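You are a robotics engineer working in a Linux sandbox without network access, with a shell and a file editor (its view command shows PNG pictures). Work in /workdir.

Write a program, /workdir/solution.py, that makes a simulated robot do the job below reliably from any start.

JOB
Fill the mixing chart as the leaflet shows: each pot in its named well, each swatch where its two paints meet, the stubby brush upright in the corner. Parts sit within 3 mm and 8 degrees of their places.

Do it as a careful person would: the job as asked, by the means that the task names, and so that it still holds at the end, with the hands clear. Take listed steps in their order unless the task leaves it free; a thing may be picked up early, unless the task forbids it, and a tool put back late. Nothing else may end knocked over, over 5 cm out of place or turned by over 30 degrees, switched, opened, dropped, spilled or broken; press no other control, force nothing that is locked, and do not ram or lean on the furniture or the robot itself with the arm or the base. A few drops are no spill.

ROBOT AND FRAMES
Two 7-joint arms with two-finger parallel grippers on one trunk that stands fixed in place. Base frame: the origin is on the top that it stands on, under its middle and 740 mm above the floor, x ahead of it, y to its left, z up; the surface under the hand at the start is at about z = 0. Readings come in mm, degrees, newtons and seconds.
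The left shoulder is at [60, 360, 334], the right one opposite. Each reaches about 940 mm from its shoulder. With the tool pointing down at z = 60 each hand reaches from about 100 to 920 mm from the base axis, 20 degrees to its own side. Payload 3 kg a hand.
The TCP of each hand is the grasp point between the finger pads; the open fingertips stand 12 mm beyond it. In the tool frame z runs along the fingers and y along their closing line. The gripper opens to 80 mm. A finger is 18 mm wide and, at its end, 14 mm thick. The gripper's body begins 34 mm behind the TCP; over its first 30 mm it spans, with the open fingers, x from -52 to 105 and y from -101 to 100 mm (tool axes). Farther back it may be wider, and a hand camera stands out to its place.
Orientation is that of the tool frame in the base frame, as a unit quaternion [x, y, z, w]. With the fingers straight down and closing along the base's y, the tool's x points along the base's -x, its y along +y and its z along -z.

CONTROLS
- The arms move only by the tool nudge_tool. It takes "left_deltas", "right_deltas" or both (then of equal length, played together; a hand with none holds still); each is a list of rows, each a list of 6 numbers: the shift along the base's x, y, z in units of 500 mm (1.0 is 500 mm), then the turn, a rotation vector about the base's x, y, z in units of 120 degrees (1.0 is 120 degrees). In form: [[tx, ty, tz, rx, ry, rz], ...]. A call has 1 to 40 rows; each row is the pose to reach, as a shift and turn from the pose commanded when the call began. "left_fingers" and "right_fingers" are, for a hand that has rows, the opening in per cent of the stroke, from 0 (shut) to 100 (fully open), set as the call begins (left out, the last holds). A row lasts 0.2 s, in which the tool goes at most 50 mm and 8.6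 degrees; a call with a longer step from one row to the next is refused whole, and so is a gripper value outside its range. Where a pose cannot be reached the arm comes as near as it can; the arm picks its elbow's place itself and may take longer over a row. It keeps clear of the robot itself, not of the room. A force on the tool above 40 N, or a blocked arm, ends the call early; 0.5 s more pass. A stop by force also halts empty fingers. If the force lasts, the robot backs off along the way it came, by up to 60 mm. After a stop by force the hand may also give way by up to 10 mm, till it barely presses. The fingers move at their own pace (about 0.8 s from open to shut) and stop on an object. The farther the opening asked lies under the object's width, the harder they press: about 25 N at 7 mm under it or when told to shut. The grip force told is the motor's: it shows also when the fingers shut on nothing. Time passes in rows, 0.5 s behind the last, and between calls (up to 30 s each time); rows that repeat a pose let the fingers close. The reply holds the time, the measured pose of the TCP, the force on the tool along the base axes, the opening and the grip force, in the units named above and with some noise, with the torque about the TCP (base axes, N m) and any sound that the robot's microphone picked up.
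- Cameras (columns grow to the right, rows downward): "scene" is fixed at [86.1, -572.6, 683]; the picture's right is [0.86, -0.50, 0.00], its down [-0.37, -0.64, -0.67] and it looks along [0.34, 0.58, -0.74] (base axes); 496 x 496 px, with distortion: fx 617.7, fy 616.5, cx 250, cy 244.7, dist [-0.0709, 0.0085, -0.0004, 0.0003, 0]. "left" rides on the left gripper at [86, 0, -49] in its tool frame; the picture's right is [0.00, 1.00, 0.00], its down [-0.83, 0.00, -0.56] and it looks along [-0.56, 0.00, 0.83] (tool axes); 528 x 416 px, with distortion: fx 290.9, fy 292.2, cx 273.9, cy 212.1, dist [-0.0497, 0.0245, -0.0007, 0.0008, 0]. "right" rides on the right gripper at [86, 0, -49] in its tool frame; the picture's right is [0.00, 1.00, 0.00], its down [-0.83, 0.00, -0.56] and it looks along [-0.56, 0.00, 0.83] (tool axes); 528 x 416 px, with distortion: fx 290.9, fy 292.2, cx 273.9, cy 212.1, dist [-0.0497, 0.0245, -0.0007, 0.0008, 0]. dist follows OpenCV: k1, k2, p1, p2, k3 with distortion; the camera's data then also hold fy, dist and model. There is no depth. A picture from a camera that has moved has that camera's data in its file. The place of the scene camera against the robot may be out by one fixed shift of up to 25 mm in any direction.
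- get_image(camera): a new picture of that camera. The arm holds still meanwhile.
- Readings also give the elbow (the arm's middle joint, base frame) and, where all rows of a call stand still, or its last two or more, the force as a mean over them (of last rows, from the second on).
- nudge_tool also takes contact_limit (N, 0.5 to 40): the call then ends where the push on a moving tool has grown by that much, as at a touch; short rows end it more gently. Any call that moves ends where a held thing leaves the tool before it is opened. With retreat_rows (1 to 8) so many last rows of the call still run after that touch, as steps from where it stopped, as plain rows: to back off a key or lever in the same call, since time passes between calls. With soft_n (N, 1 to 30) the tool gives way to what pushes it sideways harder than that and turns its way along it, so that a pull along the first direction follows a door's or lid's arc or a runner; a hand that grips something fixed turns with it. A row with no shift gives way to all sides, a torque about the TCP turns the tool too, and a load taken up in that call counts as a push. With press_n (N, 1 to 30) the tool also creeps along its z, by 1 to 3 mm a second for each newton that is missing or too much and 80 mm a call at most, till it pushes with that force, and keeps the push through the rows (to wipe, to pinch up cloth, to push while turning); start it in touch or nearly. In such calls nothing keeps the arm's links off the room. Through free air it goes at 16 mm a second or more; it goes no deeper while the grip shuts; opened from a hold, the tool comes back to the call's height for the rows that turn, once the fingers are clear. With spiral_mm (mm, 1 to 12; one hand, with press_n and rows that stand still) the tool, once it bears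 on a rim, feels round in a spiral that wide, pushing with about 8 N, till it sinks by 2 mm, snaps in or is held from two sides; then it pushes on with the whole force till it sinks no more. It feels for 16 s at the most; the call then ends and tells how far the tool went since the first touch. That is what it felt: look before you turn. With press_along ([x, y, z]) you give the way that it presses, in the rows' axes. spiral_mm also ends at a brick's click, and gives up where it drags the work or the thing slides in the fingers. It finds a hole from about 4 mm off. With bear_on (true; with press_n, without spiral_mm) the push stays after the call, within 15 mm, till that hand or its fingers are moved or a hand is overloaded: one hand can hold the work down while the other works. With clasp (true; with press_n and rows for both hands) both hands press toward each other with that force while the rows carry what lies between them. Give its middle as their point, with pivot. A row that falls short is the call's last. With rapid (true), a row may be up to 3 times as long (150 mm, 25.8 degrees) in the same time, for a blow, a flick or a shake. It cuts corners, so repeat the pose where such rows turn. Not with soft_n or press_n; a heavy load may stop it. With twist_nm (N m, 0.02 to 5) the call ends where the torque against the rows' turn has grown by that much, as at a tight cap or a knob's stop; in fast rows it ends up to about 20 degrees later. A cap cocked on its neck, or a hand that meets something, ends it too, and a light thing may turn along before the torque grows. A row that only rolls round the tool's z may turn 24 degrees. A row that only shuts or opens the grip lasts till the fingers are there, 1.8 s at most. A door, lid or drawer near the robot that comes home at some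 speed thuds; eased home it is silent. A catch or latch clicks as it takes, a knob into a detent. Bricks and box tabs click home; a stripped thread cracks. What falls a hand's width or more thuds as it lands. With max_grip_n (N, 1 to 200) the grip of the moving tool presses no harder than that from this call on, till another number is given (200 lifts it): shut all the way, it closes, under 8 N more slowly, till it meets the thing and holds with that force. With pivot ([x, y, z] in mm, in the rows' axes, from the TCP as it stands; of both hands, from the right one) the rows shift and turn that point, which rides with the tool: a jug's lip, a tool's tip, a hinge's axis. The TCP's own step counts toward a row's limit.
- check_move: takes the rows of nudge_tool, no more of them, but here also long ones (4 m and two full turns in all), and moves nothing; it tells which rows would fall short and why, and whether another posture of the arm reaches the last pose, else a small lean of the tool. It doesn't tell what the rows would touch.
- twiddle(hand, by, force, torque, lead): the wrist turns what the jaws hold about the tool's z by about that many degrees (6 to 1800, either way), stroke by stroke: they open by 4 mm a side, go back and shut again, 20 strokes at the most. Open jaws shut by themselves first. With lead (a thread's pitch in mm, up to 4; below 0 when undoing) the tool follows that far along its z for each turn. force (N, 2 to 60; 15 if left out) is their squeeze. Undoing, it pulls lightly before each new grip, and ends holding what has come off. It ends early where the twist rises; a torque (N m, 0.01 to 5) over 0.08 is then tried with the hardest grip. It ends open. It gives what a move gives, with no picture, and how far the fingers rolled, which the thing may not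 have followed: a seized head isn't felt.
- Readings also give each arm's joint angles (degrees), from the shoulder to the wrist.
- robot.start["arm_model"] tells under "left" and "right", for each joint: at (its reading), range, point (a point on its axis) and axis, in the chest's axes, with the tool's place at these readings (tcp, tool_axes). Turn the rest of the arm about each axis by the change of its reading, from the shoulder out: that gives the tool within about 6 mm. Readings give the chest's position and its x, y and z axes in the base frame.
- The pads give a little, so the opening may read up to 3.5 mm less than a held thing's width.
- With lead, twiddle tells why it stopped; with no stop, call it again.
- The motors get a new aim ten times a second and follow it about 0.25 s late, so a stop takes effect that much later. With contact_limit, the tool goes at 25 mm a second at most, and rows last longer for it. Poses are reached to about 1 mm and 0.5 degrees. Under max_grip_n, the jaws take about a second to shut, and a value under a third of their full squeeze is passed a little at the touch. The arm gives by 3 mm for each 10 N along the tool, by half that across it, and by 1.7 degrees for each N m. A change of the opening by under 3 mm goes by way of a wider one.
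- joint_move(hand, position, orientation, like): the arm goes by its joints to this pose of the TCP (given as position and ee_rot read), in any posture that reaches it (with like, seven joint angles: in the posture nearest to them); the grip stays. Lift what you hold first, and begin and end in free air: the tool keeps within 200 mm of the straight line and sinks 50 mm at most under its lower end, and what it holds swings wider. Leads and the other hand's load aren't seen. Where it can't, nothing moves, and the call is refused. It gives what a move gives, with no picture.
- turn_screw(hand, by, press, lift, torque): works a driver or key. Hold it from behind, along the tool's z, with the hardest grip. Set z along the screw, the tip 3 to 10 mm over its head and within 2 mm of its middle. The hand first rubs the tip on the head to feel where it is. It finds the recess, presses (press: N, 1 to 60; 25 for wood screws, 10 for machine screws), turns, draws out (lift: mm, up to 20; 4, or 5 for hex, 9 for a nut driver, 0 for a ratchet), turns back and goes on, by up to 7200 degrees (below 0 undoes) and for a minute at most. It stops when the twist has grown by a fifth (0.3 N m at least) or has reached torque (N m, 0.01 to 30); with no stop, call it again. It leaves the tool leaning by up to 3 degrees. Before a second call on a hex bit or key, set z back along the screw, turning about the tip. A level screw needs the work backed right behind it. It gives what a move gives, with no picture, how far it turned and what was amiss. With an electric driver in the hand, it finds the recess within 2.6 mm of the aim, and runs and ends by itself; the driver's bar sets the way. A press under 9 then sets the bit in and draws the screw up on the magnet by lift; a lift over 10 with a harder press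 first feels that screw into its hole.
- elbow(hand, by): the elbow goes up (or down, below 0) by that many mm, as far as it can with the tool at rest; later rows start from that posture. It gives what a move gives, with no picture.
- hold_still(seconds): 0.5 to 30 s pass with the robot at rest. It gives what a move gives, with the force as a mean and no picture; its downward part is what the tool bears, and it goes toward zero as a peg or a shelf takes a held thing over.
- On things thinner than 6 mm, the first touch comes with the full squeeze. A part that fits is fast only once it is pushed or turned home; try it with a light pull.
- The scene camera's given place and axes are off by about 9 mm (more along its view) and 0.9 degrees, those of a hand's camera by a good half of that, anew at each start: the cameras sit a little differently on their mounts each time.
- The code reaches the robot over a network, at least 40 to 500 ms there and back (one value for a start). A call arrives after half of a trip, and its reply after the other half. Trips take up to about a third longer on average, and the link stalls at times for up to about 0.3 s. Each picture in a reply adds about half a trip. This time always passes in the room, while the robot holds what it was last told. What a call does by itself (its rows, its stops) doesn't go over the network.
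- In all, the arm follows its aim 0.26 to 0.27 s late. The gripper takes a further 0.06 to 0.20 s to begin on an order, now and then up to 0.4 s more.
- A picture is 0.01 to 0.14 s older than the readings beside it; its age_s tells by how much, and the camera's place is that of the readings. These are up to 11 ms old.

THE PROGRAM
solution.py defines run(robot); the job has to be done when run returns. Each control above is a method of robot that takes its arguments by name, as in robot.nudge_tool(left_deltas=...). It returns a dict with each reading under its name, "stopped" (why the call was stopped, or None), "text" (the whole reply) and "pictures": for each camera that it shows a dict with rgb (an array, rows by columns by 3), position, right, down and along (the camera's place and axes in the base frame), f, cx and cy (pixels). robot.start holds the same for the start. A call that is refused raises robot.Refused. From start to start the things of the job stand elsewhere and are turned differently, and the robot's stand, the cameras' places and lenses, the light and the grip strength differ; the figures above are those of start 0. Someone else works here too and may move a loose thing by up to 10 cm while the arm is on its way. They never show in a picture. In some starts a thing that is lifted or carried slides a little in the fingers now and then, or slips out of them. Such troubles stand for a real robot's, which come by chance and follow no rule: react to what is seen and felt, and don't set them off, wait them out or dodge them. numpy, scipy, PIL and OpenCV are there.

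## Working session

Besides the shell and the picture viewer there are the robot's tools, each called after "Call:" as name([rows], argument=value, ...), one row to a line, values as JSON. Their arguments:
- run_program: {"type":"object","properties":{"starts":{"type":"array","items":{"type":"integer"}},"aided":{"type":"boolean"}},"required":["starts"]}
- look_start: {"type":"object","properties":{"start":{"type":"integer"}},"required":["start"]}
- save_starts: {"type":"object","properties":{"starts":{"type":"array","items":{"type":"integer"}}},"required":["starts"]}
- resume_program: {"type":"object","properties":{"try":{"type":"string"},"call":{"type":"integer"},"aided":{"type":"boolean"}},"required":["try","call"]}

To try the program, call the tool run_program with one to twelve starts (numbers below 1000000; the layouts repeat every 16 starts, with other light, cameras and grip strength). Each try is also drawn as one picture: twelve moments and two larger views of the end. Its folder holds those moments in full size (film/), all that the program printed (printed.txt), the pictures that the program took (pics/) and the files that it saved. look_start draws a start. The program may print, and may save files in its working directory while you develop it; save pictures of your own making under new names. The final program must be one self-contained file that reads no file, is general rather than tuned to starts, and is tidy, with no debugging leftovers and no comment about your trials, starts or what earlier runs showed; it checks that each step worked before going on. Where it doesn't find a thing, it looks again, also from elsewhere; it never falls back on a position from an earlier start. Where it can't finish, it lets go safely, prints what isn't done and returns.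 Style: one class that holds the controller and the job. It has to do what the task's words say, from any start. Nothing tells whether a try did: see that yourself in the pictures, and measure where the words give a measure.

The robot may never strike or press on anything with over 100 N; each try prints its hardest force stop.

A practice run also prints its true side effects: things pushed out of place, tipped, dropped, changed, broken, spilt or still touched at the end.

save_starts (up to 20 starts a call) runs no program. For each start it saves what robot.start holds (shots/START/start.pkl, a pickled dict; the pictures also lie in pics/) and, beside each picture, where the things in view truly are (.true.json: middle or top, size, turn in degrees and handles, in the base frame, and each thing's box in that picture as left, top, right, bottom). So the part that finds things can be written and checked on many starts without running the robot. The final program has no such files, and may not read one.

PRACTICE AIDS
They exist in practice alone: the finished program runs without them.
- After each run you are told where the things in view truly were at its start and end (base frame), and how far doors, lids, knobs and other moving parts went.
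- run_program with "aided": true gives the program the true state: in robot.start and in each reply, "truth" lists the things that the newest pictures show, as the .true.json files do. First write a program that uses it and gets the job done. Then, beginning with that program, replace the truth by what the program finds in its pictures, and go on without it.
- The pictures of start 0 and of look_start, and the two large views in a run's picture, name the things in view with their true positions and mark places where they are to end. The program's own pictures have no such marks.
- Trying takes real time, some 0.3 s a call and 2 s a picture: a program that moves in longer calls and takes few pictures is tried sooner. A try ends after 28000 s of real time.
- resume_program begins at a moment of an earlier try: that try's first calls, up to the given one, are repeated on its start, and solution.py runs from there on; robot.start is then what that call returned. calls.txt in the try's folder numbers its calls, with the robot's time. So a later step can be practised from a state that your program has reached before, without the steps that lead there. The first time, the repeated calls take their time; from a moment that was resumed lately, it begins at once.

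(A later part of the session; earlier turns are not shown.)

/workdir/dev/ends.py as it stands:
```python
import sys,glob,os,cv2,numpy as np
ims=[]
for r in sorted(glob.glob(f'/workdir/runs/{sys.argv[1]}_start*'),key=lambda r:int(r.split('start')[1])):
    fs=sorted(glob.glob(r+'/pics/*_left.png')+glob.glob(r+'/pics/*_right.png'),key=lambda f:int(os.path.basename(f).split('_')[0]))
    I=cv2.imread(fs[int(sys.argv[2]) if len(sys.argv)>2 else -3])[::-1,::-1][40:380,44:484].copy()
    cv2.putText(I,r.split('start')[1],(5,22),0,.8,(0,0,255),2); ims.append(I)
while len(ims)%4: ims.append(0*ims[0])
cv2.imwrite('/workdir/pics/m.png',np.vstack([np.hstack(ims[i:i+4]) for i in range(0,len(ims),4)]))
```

Call:
run_program(starts=[28,29,30,31,44,45,46,47,32,39,40,41])

```text
start 28: the program ran to its end; ended at 1083 s after 598 calls; force stops 0; side effects: none; picture: runs/016_start28/film.png
truly, at the start (base frame, mm): yellow sample pot middle [93.0, 185.0, 17.0], turned 49.0 degrees; magenta sample pot middle [658.0, 288.0, 17.0], turned 54.0 degrees; green sample pot middle [504.0, 419.0, 17.0], turned -124.0 degrees; black sample pot middle [463.0, 311.0, 17.0], turned 159.0 degrees; white sample pot middle [388.0, 278.0, 17.0], turned 68.0 degrees; blue sample pot middle [308.0, 270.0, 17.0], turned -29.0 degrees; red sample pot middle [175.0, 149.0, 17.0], turned -64.0 degrees; cream swatch middle [103.0, -16.0, 10.0], turned 50.0 degrees; pale pink swatch middle [267.0, -176.0, 10.0], turned -164.0 degrees; mint swatch middle [141.0, -73.0, 10.0], turned -176.0 degrees; grey swatch middle [348.0, -238.0, 10.0], turned 155.0 degrees; leaf green swatch middle [338.0, -171.0, 10.0], turned 16.0 degrees; violet swatch middle [189.0, 37.0, 10.0],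 turned 144.0 degrees; teal swatch middle [432.0, -138.0, 10.0], turned -139.0 degrees; navy swatch middle [405.0, -337.0, 10.0], turned 82.0 degrees; orange swatch middle [220.0, -258.0, 10.0], turned -23.0 degrees
truly, at the end (base frame, mm): yellow sample pot middle [422.0, 133.0, 31.0], turned 79.0 degrees; magenta sample pot middle [421.0, 70.0, 31.0], turned -96.0 degrees; green sample pot middle [422.0, 9.0, 31.0], turned -169.0 degrees; black sample pot middle [422.0, -53.0, 31.0], turned 114.0 degrees; white sample pot middle [370.0, 195.0, 31.0], turned 67.0 degrees; blue sample pot middle [320.0, 196.0, 31.0], turned -33.0 degrees; red sample pot middle [269.0, 196.0, 31.0], turned -79.0 degrees; cream swatch middle [369.0, 132.0, 24.0], turned -90.0 degrees; pale pink swatch middle [369.0, 70.0, 24.0], turned -90.0 degrees; mint swatch middle [369.0, 8.0, 24.0], turned -90.0 degrees; grey swatch middle [369.0, -54.0, 24.0], turned 90.0 degrees; leaf green swatch middle [319.0, 132.0, 24.0], turned 90.0 degrees; violet swatch middle [319.0, 70.0, 24.0], turned 90.0 degrees; teal swatch middle [320.0, 8.0, 24.0], turned -90.0 degrees; navy swatch middle [319.0, -54.0, 24.0], turned 90.0 degrees; orange swatch middle [269.0, 132.0, 24.0], turned 90.0 degrees
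The chart is complete.
calls 598 real 2078 pecks 41 ['88:right arm refuses way', '95:right arm refuses way', '102:right arm refuses way', '561:no clear way for arm', '564:no clear way for arm']

start 29: the program ran to its end; ended at 948 s after 525 calls; force stops 0; side effects: none; picture: runs/016_start29/film.png
truly, at the start (base frame, mm): yellow sample pot middle [256.0, 349.0, 17.0], turned -169.0 degrees; magenta sample pot middle [405.0, 267.0, 17.0], turned 124.0 degrees; green sample pot middle [243.0, 193.0, 17.0], turned -175.0 degrees; black sample pot middle [159.0, 67.0, 17.0], turned -106.0 degrees; white sample pot middle [170.0, -16.0, 17.0], turned 7.0 degrees; blue sample pot middle [487.0, 200.0, 17.0], turned 75.0 degrees; red sample pot middle [329.0, 243.0, 17.0], turned -36.0 degrees; cream swatch middle [408.0, -309.0, 10.0], turned -49.0 degrees; pale pink swatch middle [396.0, -442.0, 10.0], turned 177.0 degrees; mint swatch middle [463.0, -312.0, 10.0], turned -78.0 degrees; grey swatch middle [225.0, -292.0, 10.0], turned -118.0 degrees; leaf green swatch middle [322.0, -260.0, 10.0], turned -29.0 degrees; violet swatch middle [370.0, -378.0, 10.0], turned 107.0 degrees; teal swatch middle [420.0, -237.0, 10.0], turned -130.0 degrees; navy swatch middle [512.0, -517.0, 10.0], turned 151.0 degrees; orange swatch middle [304.0, -433.0, 10.0], turned -166.0 degrees
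truly, at the end (base frame, mm): yellow sample pot middle [421.0, 32.0, 31.0], turned -123.0 degrees; magenta sample pot middle [421.0, -31.0, 31.0], turned 94.0 degrees; green sample pot middle [421.0, -92.0, 31.0], turned 154.0 degrees; black sample pot middle [421.0, -154.0, 31.0], turned -150.0 degrees; white sample pot middle [369.0, 95.0, 31.0], turned -9.0 degrees; blue sample pot middle [319.0, 95.0, 31.0], turned 75.0 degrees; red sample pot middle [269.0, 96.0, 31.0], turned -36.0 degrees; cream swatch middle [370.0, 32.0, 24.0], turned -90.0 degrees; pale pink swatch middle [369.0, -30.0, 24.0], turned -90.0 degrees; mint swatch middle [369.0, -92.0, 24.0], turned -90.0 degrees; grey swatch middle [369.0, -154.0, 24.0], turned 90.0 degrees; leaf green swatch middle [319.0, 32.0, 24.0], turned -90.0 degrees; violet swatch middle [319.0, -30.0, 24.0], turned 90.0 degrees; teal swatch middle [320.0, -93.0, 24.0], turned -90.0 degrees; navy swatch middle [320.0, -154.0, 24.0], turned -90.0 degrees; orange swatch middle [270.0, 32.0, 24.0], turned -90.0 degrees
The chart is complete.
calls 525 real 1810 pecks 37 ['90:no clear way for arm', '95:no clear way for arm', '310:slid']

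start 30: the program ran to its end; ended at 908 s after 460 calls; force stops 0; side effects: none; picture: runs/016_start30/film.png
truly, at the start (base frame, mm): yellow sample pot middle [274.0, 487.0, 17.0], turned -109.0 degrees; magenta sample pot middle [428.0, 400.0, 17.0], turned 47.0 degrees; green sample pot middle [211.0, 401.0, 17.0], turned -31.0 degrees; black sample pot middle [388.0, 511.0, 17.0], turned 54.0 degrees; white sample pot middle [458.0, 508.0, 17.0], turned -62.0 degrees; blue sample pot middle [313.0, 433.0, 17.0], turned 3.0 degrees; red sample pot middle [258.0, 544.0, 17.0], turned 67.0 degrees; cream swatch middle [257.0, -109.0, 10.0], turned 33.0 degrees; pale pink swatch middle [414.0, -110.0, 10.0], turned 159.0 degrees; mint swatch middle [323.0, -135.0, 10.0], turned -14.0 degrees; grey swatch middle [304.0, -57.0, 10.0], turned -6.0 degrees; leaf green swatch middle [428.0, -185.0, 10.0], turned 39.0 degrees; violet swatch middle [391.0, -260.0, 10.0], turned 137.0 degrees; teal swatch middle [482.0, -30.0, 10.0], turned 78.0 degrees; navy swatch middle [606.0, -130.0, 10.0], turned 95.0 degrees; orange swatch middle [159.0, -19.0, 10.0], turned 78.0 degrees
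truly, at the end (base frame, mm): yellow sample pot middle [422.0, 232.0, 31.0], turned -169.0 degrees; magenta sample pot middle [422.0, 170.0, 31.0], turned 18.0 degrees; green sample pot middle [421.0, 107.0, 31.0], turned -75.0 degrees; black sample pot middle [422.0, 45.0, 31.0], turned -6.0 degrees; white sample pot middle [369.0, 296.0, 31.0], turned -93.0 degrees; blue sample pot middle [320.0, 295.0, 31.0], turned -27.0 degrees; red sample pot middle [268.0, 296.0, 31.0], turned 7.0 degrees; cream swatch middle [369.0, 232.0, 24.0], turned 90.0 degrees; pale pink swatch middle [369.0, 170.0, 24.0], turned -90.0 degrees; mint swatch middle [369.0, 108.0, 24.0], turned 90.0 degrees; grey swatch middle [369.0, 46.0, 24.0], turned -90.0 degrees; leaf green swatch middle [319.0, 232.0, 24.0], turned 90.0 degrees; violet swatch middle [319.0, 170.0, 24.0], turned -90.0 degrees; teal swatch middle [319.0, 108.0, 24.0], turned 90.0 degrees; navy swatch middle [319.0, 46.0, 24.0], turned 90.0 degrees; orange swatch middle [269.0, 232.0, 24.0], turned 90.0 degrees
The chart is complete.
calls 460 real 1771 pecks 25 []

start 31: the program ran to its end; ended at 949 s after 512 calls; force stops 0; side effects: none; picture: runs/016_start31/film.png
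truly, at the start (base frame, mm): yellow sample pot middle [115.0, 176.0, 17.0], turned -84.0 degrees; magenta sample pot middle [459.0, 504.0, 17.0], turned 77.0 degrees; green sample pot middle [283.0, 471.0, 17.0], turned -175.0 degrees; black sample pot middle [565.0, 411.0, 17.0], turned -98.0 degrees; white sample pot middle [478.0, 390.0, 17.0], turned -141.0 degrees; blue sample pot middle [348.0, 521.0, 17.0], turned 146.0 degrees; red sample pot middle [187.0, 194.0, 17.0], turned -119.0 degrees; cream swatch middle [190.0, -70.0, 10.0], turned -6.0 degrees; pale pink swatch middle [502.0, 111.0, 10.0], turned 96.0 degrees; mint swatch middle [441.0, -380.0, 10.0], turned -105.0 degrees; grey swatch middle [363.0, -116.0, 10.0], turned -141.0 degrees; leaf green swatch middle [334.0, -235.0, 10.0], turned -148.0 degrees; violet swatch middle [268.0, -97.0, 10.0], turned -3.0 degrees; teal swatch middle [512.0, -303.0, 10.0], turned -101.0 degrees; navy swatch middle [420.0, -314.0, 10.0], turned 65.0 degrees; orange swatch middle [579.0, -201.0, 10.0], turned 103.0 degrees
truly, at the end (base frame, mm): yellow sample pot middle [421.0, 182.0, 31.0], turned -114.0 degrees; magenta sample pot middle [421.0, 119.0, 31.0], turned 16.0 degrees; green sample pot middle [421.0, 58.0, 31.0], turned 125.0 degrees; black sample pot middle [420.0, -4.0, 31.0], turned -142.0 degrees; white sample pot middle [370.0, 244.0, 31.0], turned -170.0 degrees; blue sample pot middle [319.0, 245.0, 31.0], turned 86.0 degrees; red sample pot middle [269.0, 246.0, 31.0], turned -119.0 degrees; cream swatch middle [368.0, 182.0, 24.0], turned 90.0 degrees; pale pink swatch middle [369.0, 120.0, 24.0], turned 90.0 degrees; mint swatch middle [369.0, 58.0, 24.0], turned -90.0 degrees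; grey swatch middle [368.0, -4.0, 24.0], turned -90.0 degrees; leaf green swatch middle [319.0, 182.0, 24.0], turned -90.0 degrees; violet swatch middle [318.0, 120.0, 24.0], turned 90.0 degrees; teal swatch middle [319.0, 58.0, 24.0], turned -90.0 degrees; navy swatch middle [318.0, -4.0, 24.0], turned 90.0 degrees; orange swatch middle [269.0, 182.0, 24.0], turned 90.0 degrees
The chart is complete.
calls 512 real 1892 pecks 34 []

start 44: the program ran to its end; ended at 1213 s after 658 calls; force stops 0; side effects: none; picture: runs/016_start44/film.png
truly, at the start (base frame, mm): yellow sample pot middle [93.0, 185.0, 17.0], turned 49.0 degrees; magenta sample pot middle [658.0, 288.0, 17.0], turned 54.0 degrees; green sample pot middle [504.0, 419.0, 17.0], turned -124.0 degrees; black sample pot middle [463.0, 311.0, 17.0], turned 159.0 degrees; white sample pot middle [388.0, 278.0, 17.0], turned 68.0 degrees; blue sample pot middle [308.0, 270.0, 17.0], turned -29.0 degrees; red sample pot middle [175.0, 149.0, 17.0], turned -64.0 degrees; cream swatch middle [103.0, -16.0, 10.0], turned 50.0 degrees; pale pink swatch middle [267.0, -176.0, 10.0], turned -164.0 degrees; mint swatch middle [141.0, -73.0, 10.0], turned -176.0 degrees; grey swatch middle [348.0, -238.0, 10.0], turned 155.0 degrees; leaf green swatch middle [338.0, -171.0, 10.0], turned 16.0 degrees; violet swatch middle [189.0, 37.0, 10.0], turned 144.0 degrees; teal swatch middle [432.0, -138.0, 10.0], turned -139.0 degrees; navy swatch middle [405.0, -337.0, 10.0], turned 82.0 degrees; orange swatch middle [220.0, -258.0, 10.0], turned -23.0 degrees
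truly, at the end (base frame, mm): yellow sample pot middle [422.0, 132.0, 31.0], turned 80.0 degrees; magenta sample pot middle [421.0, 70.0, 31.0], turned -66.0 degrees; green sample pot middle [422.0, 7.0, 31.0], turned -169.0 degrees; black sample pot middle [421.0, -54.0, 31.0], turned 114.0 degrees; white sample pot middle [370.0, 194.0, 31.0], turned 54.0 degrees; blue sample pot middle [319.0, 196.0, 31.0], turned 56.0 degrees; red sample pot middle [269.0, 196.0, 31.0], turned -79.0 degrees; cream swatch middle [369.0, 132.0, 24.0], turned -90.0 degrees; pale pink swatch middle [369.0, 70.0, 24.0], turned -90.0 degrees; mint swatch middle [369.0, 8.0, 24.0], turned -90.0 degrees; grey swatch middle [370.0, -53.0, 24.0], turned 90.0 degrees; leaf green swatch middle [319.0, 132.0, 24.0], turned 90.0 degrees; violet swatch middle [319.0, 70.0, 24.0], turned 90.0 degrees; teal swatch middle [319.0, 8.0, 24.0], turned -90.0 degrees; navy swatch middle [319.0, -54.0, 24.0], turned 90.0 degrees; orange swatch middle [269.0, 132.0, 24.0], turned 90.0 degrees
The chart is complete.
calls 658 real 2253 pecks 30 ['87:right arm refuses way', '94:right arm refuses way', '101:right arm refuses way', '188:not where it was: white pot', 'seek white pot', '231:blue pot slipped out of fingers', 'seek blue pot', '256:slid', '308:fingers got no hold of cream', 'seek cream', '339:slid', '382:slid', '473:slid', '597:no clear way for arm']

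start 45: the program ran to its end; ended at 1031 s after 543 calls; force stops 0; side effects: none; picture: runs/016_start45/film.png
truly, at the start (base frame, mm): yellow sample pot middle [256.0, 349.0, 17.0], turned -169.0 degrees; magenta sample pot middle [406.0, 266.0, 17.0], turned 124.0 degrees; green sample pot middle [243.0, 193.0, 17.0], turned -175.0 degrees; black sample pot middle [159.0, 67.0, 17.0], turned -106.0 degrees; white sample pot middle [170.0, -16.0, 17.0], turned 7.0 degrees; blue sample pot middle [487.0, 200.0, 17.0], turned 75.0 degrees; red sample pot middle [330.0, 242.0, 17.0], turned -36.0 degrees; cream swatch middle [408.0, -309.0, 10.0], turned -49.0 degrees; pale pink swatch middle [396.0, -442.0, 10.0], turned 177.0 degrees; mint swatch middle [463.0, -313.0, 10.0], turned -78.0 degrees; grey swatch middle [225.0, -292.0, 10.0], turned -118.0 degrees; leaf green swatch middle [322.0, -260.0, 10.0], turned -29.0 degrees; violet swatch middle [370.0, -378.0, 10.0], turned 107.0 degrees; teal swatch middle [420.0, -238.0, 10.0], turned -130.0 degrees; navy swatch middle [512.0, -517.0, 10.0], turned 151.0 degrees; orange swatch middle [304.0, -433.0, 10.0], turned -166.0 degrees
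truly, at the end (base frame, mm): yellow sample pot middle [421.0, 32.0, 31.0], turned -124.0 degrees; magenta sample pot middle [421.0, -30.0, 31.0], turned 94.0 degrees; green sample pot middle [421.0, -92.0, 31.0], turned 147.0 degrees; black sample pot middle [421.0, -154.0, 31.0], turned -151.0 degrees; white sample pot middle [369.0, 95.0, 31.0], turned -8.0 degrees; blue sample pot middle [320.0, 95.0, 31.0], turned 74.0 degrees; red sample pot middle [269.0, 95.0, 31.0], turned -36.0 degrees; cream swatch middle [369.0, 32.0, 24.0], turned 90.0 degrees; pale pink swatch middle [369.0, -30.0, 24.0], turned -90.0 degrees; mint swatch middle [369.0, -92.0, 24.0], turned -90.0 degrees; grey swatch middle [369.0, -154.0, 24.0], turned 90.0 degrees; leaf green swatch middle [319.0, 32.0, 24.0], turned -90.0 degrees; violet swatch middle [319.0, -30.0, 24.0], turned 90.0 degrees; teal swatch middle [319.0, -93.0, 24.0], turned -90.0 degrees; navy swatch middle [319.0, -155.0, 24.0], turned -90.0 degrees; orange swatch middle [269.0, 32.0, 24.0], turned -90.0 degrees
The chart is complete.
calls 543 real 1915 pecks 35 ['90:no clear way for arm', '95:no clear way for arm', '144:not where it was: green pot', 'seek green pot', '342:slid', '413:slid']

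start 46: the program ran to its end; ended at 1427 s after 618 calls; force stops 0; side effects: none; picture: runs/016_start46/film.png
truly, at the start (base frame, mm): yellow sample pot middle [274.0, 487.0, 17.0], turned -109.0 degrees; magenta sample pot middle [428.0, 400.0, 17.0], turned 47.0 degrees; black sample pot middle [388.0, 511.0, 17.0], turned 54.0 degrees; white sample pot middle [458.0, 508.0, 17.0], turned -62.0 degrees; blue sample pot middle [313.0, 433.0, 17.0], turned 3.0 degrees; red sample pot middle [258.0, 544.0, 17.0], turned 67.0 degrees; cream swatch middle [257.0, -109.0, 10.0], turned 33.0 degrees; pale pink swatch middle [414.0, -110.0, 10.0], turned 159.0 degrees; mint swatch middle [323.0, -135.0, 10.0], turned -14.0 degrees; grey swatch middle [304.0, -57.0, 10.0], turned -6.0 degrees; leaf green swatch middle [428.0, -185.0, 10.0], turned 39.0 degrees; violet swatch middle [391.0, -260.0, 10.0], turned 137.0 degrees; teal swatch middle [482.0, -30.0, 10.0], turned 78.0 degrees; navy swatch middle [606.0, -130.0, 10.0], turned 95.0 degrees; orange swatch middle [159.0, -19.0, 10.0], turned 78.0 degrees; crimson swatch middle [354.0, -326.0, 10.0], turned 135.0 degrees
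truly, at the end (base frame, mm): yellow sample pot middle [421.0, 232.0, 31.0], turned -169.0 degrees; magenta sample pot middle [421.0, 170.0, 31.0], turned 17.0 degrees; green sample pot middle [422.0, 109.0, 31.0], turned -76.0 degrees; black sample pot middle [421.0, 46.0, 31.0], turned -66.0 degrees; white sample pot middle [368.0, 295.0, 31.0], turned -107.0 degrees; blue sample pot middle [319.0, 294.0, 31.0], turned -164.0 degrees; red sample pot middle [269.0, 295.0, 31.0], turned 7.0 degrees; cream swatch middle [369.0, 232.0, 24.0], turned 90.0 degrees; pale pink swatch middle [369.0, 170.0, 24.0], turned -90.0 degrees; mint swatch middle [369.0, 108.0, 24.0], turned 90.0 degrees; grey swatch middle [369.0, 46.0, 24.0], turned -90.0 degrees; leaf green swatch middle [319.0, 232.0, 24.0], turned 90.0 degrees; violet swatch middle [319.0, 170.0, 24.0], turned -90.0 degrees; teal swatch middle [319.0, 108.0, 24.0], turned 90.0 degrees; navy swatch middle [319.0, 46.0, 24.0], turned 90.0 degrees; orange swatch middle [269.0, 232.0, 24.0], turned 90.0 degrees
The chart is complete.
calls 618 real 2293 pecks 31 ['101:not where it was: magenta pot', 'seek magenta pot', '159:black pot slipped out of fingers', 'seek black pot', '218:slid', '282:blue pot slipped out of fingers', 'seek blue pot', '306:slid', '306:blue pot could not be left where i', 'seek blue pot', '447:slid']

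start 47: the program ran to its end; ended at 1125 s after 538 calls; force stops 0; side effects: none; picture: runs/016_start47/film.png
truly, at the start (base frame, mm): yellow sample pot middle [115.0, 176.0, 17.0], turned -84.0 degrees; magenta sample pot middle [459.0, 504.0, 17.0], turned 77.0 degrees; green sample pot middle [283.0, 471.0, 17.0], turned -175.0 degrees; black sample pot middle [565.0, 411.0, 17.0], turned -98.0 degrees; white sample pot middle [478.0, 390.0, 17.0], turned -141.0 degrees; blue sample pot middle [349.0, 521.0, 17.0], turned 146.0 degrees; red sample pot middle [187.0, 193.0, 17.0], turned -119.0 degrees; cream swatch middle [190.0, -70.0, 10.0], turned -6.0 degrees; pale pink swatch middle [502.0, 111.0, 10.0], turned 96.0 degrees; mint swatch middle [441.0, -380.0, 10.0], turned -105.0 degrees; grey swatch middle [363.0, -116.0, 10.0], turned -141.0 degrees; leaf green swatch middle [334.0, -235.0, 10.0], turned -148.0 degrees; violet swatch middle [268.0, -98.0, 10.0], turned -3.0 degrees; teal swatch middle [512.0, -303.0, 10.0], turned -101.0 degrees; navy swatch middle [420.0, -314.0, 10.0], turned 65.0 degrees; orange swatch middle [579.0, -201.0, 10.0], turned 103.0 degrees
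truly, at the end (base frame, mm): yellow sample pot middle [421.0, 182.0, 31.0], turned -114.0 degrees; magenta sample pot middle [421.0, 120.0, 31.0], turned 16.0 degrees; green sample pot middle [422.0, 58.0, 31.0], turned 125.0 degrees; black sample pot middle [421.0, -4.0, 31.0], turned -141.0 degrees; white sample pot middle [370.0, 244.0, 31.0], turned -169.0 degrees; blue sample pot middle [319.0, 246.0, 31.0], turned 86.0 degrees; red sample pot middle [269.0, 245.0, 31.0], turned -119.0 degrees; cream swatch middle [369.0, 182.0, 24.0], turned 90.0 degrees; pale pink swatch middle [369.0, 120.0, 24.0], turned 90.0 degrees; mint swatch middle [369.0, 58.0, 24.0], turned -90.0 degrees; grey swatch middle [369.0, -4.0, 24.0], turned -90.0 degrees; leaf green swatch middle [319.0, 182.0, 24.0], turned -90.0 degrees; violet swatch middle [319.0, 120.0, 24.0], turned 90.0 degrees; teal swatch middle [319.0, 58.0, 24.0], turned -90.0 degrees; navy swatch middle [319.0, -4.0, 24.0], turned 90.0 degrees; orange swatch middle [269.0, 182.0, 24.0], turned 90.0 degrees
The chart is complete.
calls 538 real 2042 pecks 33 ['166:fingers got no hold of white pot', 'seek white pot', '339:slid', '447:slid']

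start 32: the program ran to its end; ended at 1125 s after 561 calls; force stops 0; side effects: none; picture: runs/016_start32/film.png
truly, at the start (base frame, mm): yellow sample pot middle [359.0, 428.0, 17.0], turned -100.0 degrees; magenta sample pot middle [131.0, 110.0, 17.0], turned -86.0 degrees; green sample pot middle [208.0, 467.0, 17.0], turned -47.0 degrees; black sample pot middle [428.0, 469.0, 17.0], turned -155.0 degrees; white sample pot middle [311.0, 374.0, 17.0], turned -149.0 degrees; blue sample pot middle [435.0, 374.0, 17.0], turned 80.0 degrees; red sample pot middle [368.0, 489.0, 17.0], turned -121.0 degrees; cream swatch middle [185.0, -203.0, 10.0], turned -21.0 degrees; pale pink swatch middle [380.0, -300.0, 10.0], turned 59.0 degrees; mint swatch middle [452.0, -195.0, 10.0], turned -137.0 degrees; grey swatch middle [386.0, -108.0, 10.0], turned -108.0 degrees; leaf green swatch middle [651.0, -74.0, 10.0], turned 120.0 degrees; violet swatch middle [273.0, -138.0, 10.0], turned 172.0 degrees; teal swatch middle [183.0, -58.0, 10.0], turned -142.0 degrees; navy swatch middle [485.0, -132.0, 10.0], turned 10.0 degrees; orange swatch middle [521.0, -224.0, 10.0], turned -164.0 degrees
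truly, at the end (base frame, mm): yellow sample pot middle [420.0, 231.0, 31.0], turned -123.0 degrees; magenta sample pot middle [421.0, 170.0, 31.0], turned -131.0 degrees; green sample pot middle [422.0, 107.0, 31.0], turned -107.0 degrees; black sample pot middle [422.0, 45.0, 31.0], turned 146.0 degrees; white sample pot middle [369.0, 294.0, 31.0], turned -149.0 degrees; blue sample pot middle [318.0, 294.0, 31.0], turned 96.0 degrees; red sample pot middle [268.0, 294.0, 31.0], turned -155.0 degrees; cream swatch middle [368.0, 231.0, 24.0], turned 90.0 degrees; pale pink swatch middle [369.0, 169.0, 24.0], turned 90.0 degrees; mint swatch middle [369.0, 108.0, 24.0], turned -90.0 degrees; grey swatch middle [369.0, 45.0, 24.0], turned -90.0 degrees; leaf green swatch middle [318.0, 231.0, 24.0], turned -90.0 degrees; violet swatch middle [319.0, 169.0, 24.0], turned -90.0 degrees; teal swatch middle [319.0, 107.0, 24.0], turned -90.0 degrees; navy swatch middle [319.0, 45.0, 24.0], turned 90.0 degrees; orange swatch middle [269.0, 230.0, 24.0], turned -89.0 degrees
The chart is complete.
calls 561 real 2083 pecks 48 ['80:not where it was: yellow pot', 'seek yellow pot', '339:rough', '345:unsure']

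start 39: the program ran to its end; ended at 1155 s after 534 calls; force stops 0; side effects: none; picture: runs/016_start39/film.png
truly, at the start (base frame, mm): yellow sample pot middle [502.0, 225.0, 17.0], turned 48.0 degrees; magenta sample pot middle [393.0, 384.0, 17.0], turned -68.0 degrees; green sample pot middle [377.0, 475.0, 17.0], turned 4.0 degrees; black sample pot middle [286.0, 434.0, 17.0], turned 96.0 degrees; white sample pot middle [483.0, 541.0, 17.0], turned 3.0 degrees; blue sample pot middle [282.0, 545.0, 17.0], turned -67.0 degrees; red sample pot middle [425.0, 554.0, 17.0], turned 156.0 degrees; cream swatch middle [431.0, -194.0, 10.0], turned -52.0 degrees; pale pink swatch middle [159.0, 238.0, 10.0], turned 131.0 degrees; mint swatch middle [223.0, -43.0, 10.0], turned -103.0 degrees; grey swatch middle [309.0, -105.0, 10.0], turned -112.0 degrees; leaf green swatch middle [617.0, -167.0, 10.0], turned 72.0 degrees; violet swatch middle [150.0, 67.0, 10.0], turned -106.0 degrees; teal swatch middle [504.0, -92.0, 10.0], turned -177.0 degrees; navy swatch middle [105.0, -144.0, 10.0], turned -179.0 degrees; orange swatch middle [311.0, -275.0, 10.0], turned -7.0 degrees
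truly, at the end (base frame, mm): yellow sample pot middle [422.0, 230.0, 31.0], turned 48.0 degrees; magenta sample pot middle [422.0, 169.0, 31.0], turned -98.0 degrees; green sample pot middle [422.0, 106.0, 31.0], turned -56.0 degrees; black sample pot middle [421.0, 45.0, 31.0], turned 36.0 degrees; white sample pot middle [369.0, 294.0, 31.0], turned -26.0 degrees; blue sample pot middle [320.0, 294.0, 31.0], turned -106.0 degrees; red sample pot middle [269.0, 294.0, 31.0], turned 95.0 degrees; cream swatch middle [369.0, 231.0, 24.0], turned -90.0 degrees; pale pink swatch middle [369.0, 169.0, 24.0], turned 90.0 degrees; mint swatch middle [369.0, 107.0, 24.0], turned -90.0 degrees; grey swatch middle [368.0, 45.0, 24.0], turned -90.0 degrees; leaf green swatch middle [319.0, 231.0, 24.0], turned 90.0 degrees; violet swatch middle [319.0, 169.0, 24.0], turned -90.0 degrees; teal swatch middle [319.0, 107.0, 24.0], turned -90.0 degrees; navy swatch middle [319.0, 45.0, 24.0], turned 90.0 degrees; orange swatch middle [270.0, 232.0, 24.0], turned -90.0 degrees
The chart is complete.
calls 534 real 2188 pecks 42 ['179:not where it was: blue pot', 'seek blue pot', '514:slid']

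start 40: the program ran to its end; ended at 1614 s after 738 calls; force stops 0; side effects: none; picture: runs/016_start40/film.png
truly, at the start (base frame, mm): yellow sample pot middle [178.0, 182.0, 17.0], turned -34.0 degrees; magenta sample pot middle [453.0, 267.0, 17.0], turned 77.0 degrees; green sample pot middle [428.0, 437.0, 17.0], turned 35.0 degrees; black sample pot middle [273.0, 351.0, 17.0], turned 110.0 degrees; white sample pot middle [549.0, 271.0, 17.0], turned -107.0 degrees; blue sample pot middle [263.0, 416.0, 17.0], turned 3.0 degrees; red sample pot middle [340.0, 283.0, 17.0], turned 101.0 degrees; cream swatch middle [125.0, -239.0, 10.0], turned 88.0 degrees; pale pink swatch middle [171.0, 4.0, 10.0], turned 44.0 degrees; mint swatch middle [470.0, -430.0, 10.0], turned 76.0 degrees; grey swatch middle [586.0, -261.0, 10.0], turned -39.0 degrees; leaf green swatch middle [401.0, -370.0, 10.0], turned -83.0 degrees; violet swatch middle [264.0, -185.0, 10.0], turned 8.0 degrees; teal swatch middle [516.0, -222.0, 10.0], turned 9.0 degrees; navy swatch middle [259.0, -508.0, 10.0], turned -76.0 degrees; orange swatch middle [160.0, -163.0, 10.0], turned -92.0 degrees
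truly, at the end (base frame, mm): yellow sample pot middle [418.0, 83.0, 31.0], turned -57.0 degrees; magenta sample pot middle [418.0, 21.0, 31.0], turned 47.0 degrees; green sample pot middle [419.0, -41.0, 31.0], turned -25.0 degrees; black sample pot middle [419.0, -102.0, 31.0], turned 65.0 degrees; white sample pot middle [365.0, 146.0, 31.0], turned -124.0 degrees; blue sample pot middle [315.0, 145.0, 31.0], turned -87.0 degrees; red sample pot middle [265.0, 146.0, 31.0], turned 101.0 degrees; cream swatch middle [365.0, 83.0, 24.0], turned 90.0 degrees; pale pink swatch middle [365.0, 21.0, 24.0], turned 90.0 degrees; mint swatch middle [366.0, -41.0, 24.0], turned 90.0 degrees; grey swatch middle [367.0, -103.0, 24.0], turned 90.0 degrees; leaf green swatch middle [315.0, 82.0, 24.0], turned -90.0 degrees; violet swatch middle [316.0, 21.0, 24.0], turned 90.0 degrees; teal swatch middle [316.0, -42.0, 24.0], turned 90.0 degrees; navy swatch middle [317.0, -104.0, 24.0], turned 90.0 degrees; orange swatch middle [266.0, 83.0, 24.0], turned -90.0 degrees
The chart is complete.
calls 738 real 2385 pecks 40 ['90:yellow pot slipped out of fingers', 'seek yellow pot', '189:white pot slipped out of fingers', 'seek white pot', '200:board is not where it was', 'seek white pot', '217:board is not where it was', 'seek white pot', '233:board is not where it was', 'seek white pot', '249:board is not where it was', 'seek white pot', '549:slid', '654:brush slipped out of fingers']

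start 41: the program ran to its end; ended at 1092 s after 526 calls; force stops 0; side effects: none; picture: runs/016_start41/film.png
truly, at the start (base frame, mm): green sample pot middle [516.0, 225.0, 17.0], turned -18.0 degrees; black sample pot middle [318.0, 561.0, 17.0], turned -66.0 degrees; white sample pot middle [439.0, 413.0, 17.0], turned -174.0 degrees; blue sample pot middle [289.0, 425.0, 17.0], turned 116.0 degrees; cream swatch middle [204.0, -196.0, 10.0], turned 123.0 degrees; pale pink swatch middle [363.0, -48.0, 10.0], turned -132.0 degrees; mint swatch middle [503.0, -77.0, 10.0], turned -63.0 degrees; grey swatch middle [235.0, -301.0, 10.0], turned 77.0 degrees; leaf green swatch middle [300.0, -241.0, 10.0], turned -29.0 degrees; violet swatch middle [448.0, -331.0, 10.0], turned -176.0 degrees; teal swatch middle [393.0, -233.0, 10.0], turned -81.0 degrees; navy swatch middle [527.0, -187.0, 10.0], turned -109.0 degrees; orange swatch middle [462.0, -216.0, 10.0], turned -160.0 degrees; crimson swatch middle [310.0, -114.0, 10.0], turned 105.0 degrees; brown swatch middle [435.0, -24.0, 10.0], turned -7.0 degrees; stubby brush middle [469.0, 484.0, 40.0], turned -86.0 degrees
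truly, at the end (base frame, mm): yellow sample pot middle [422.0, 231.0, 31.0], turned 155.0 degrees; magenta sample pot middle [422.0, 170.0, 31.0], turned -135.0 degrees; green sample pot middle [421.0, 108.0, 31.0], turned -33.0 degrees; black sample pot middle [421.0, 46.0, 31.0], turned -141.0 degrees; white sample pot middle [369.0, 296.0, 31.0], turned -143.0 degrees; blue sample pot middle [320.0, 295.0, 31.0], turned 87.0 degrees; red sample pot middle [269.0, 295.0, 31.0], turned -31.0 degrees; cream swatch middle [369.0, 232.0, 24.0], turned 90.0 degrees; pale pink swatch middle [369.0, 170.0, 24.0], turned -90.0 degrees; mint swatch middle [369.0, 108.0, 24.0], turned -90.0 degrees; grey swatch middle [369.0, 46.0, 24.0], turned -90.0 degrees; leaf green swatch middle [319.0, 232.0, 24.0], turned -90.0 degrees; violet swatch middle [319.0, 170.0, 24.0], turned -90.0 degrees; teal swatch middle [319.0, 108.0, 24.0], turned -90.0 degrees; navy swatch middle [319.0, 46.0, 24.0], turned -90.0 degrees; orange swatch middle [269.0, 232.0, 24.0], turned -90.0 degrees
The chart is complete.
calls 526 real 2116 pecks 43 []
```

```bash
cd /workdir; ls; ls runs | tail; wc -l src/*.py; python3 dev/ends.py 016
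```

```text
__pycache__
build.sh
dev
mont.py
pics
runs
shots
solution.py
src
start0
016_start30
016_start31
016_start32
016_start39
016_start40
016_start41
016_start44
016_start45
016_start46
016_start47
  128 src/a_head.py
   16 src/b_init.py
  241 src/c_vision.py
  243 src/d_world.py
  264 src/e_motion.py
  438 src/f_job.py
   94 src/z_debug.py
    2 src/z_final.py
 1426 total
```

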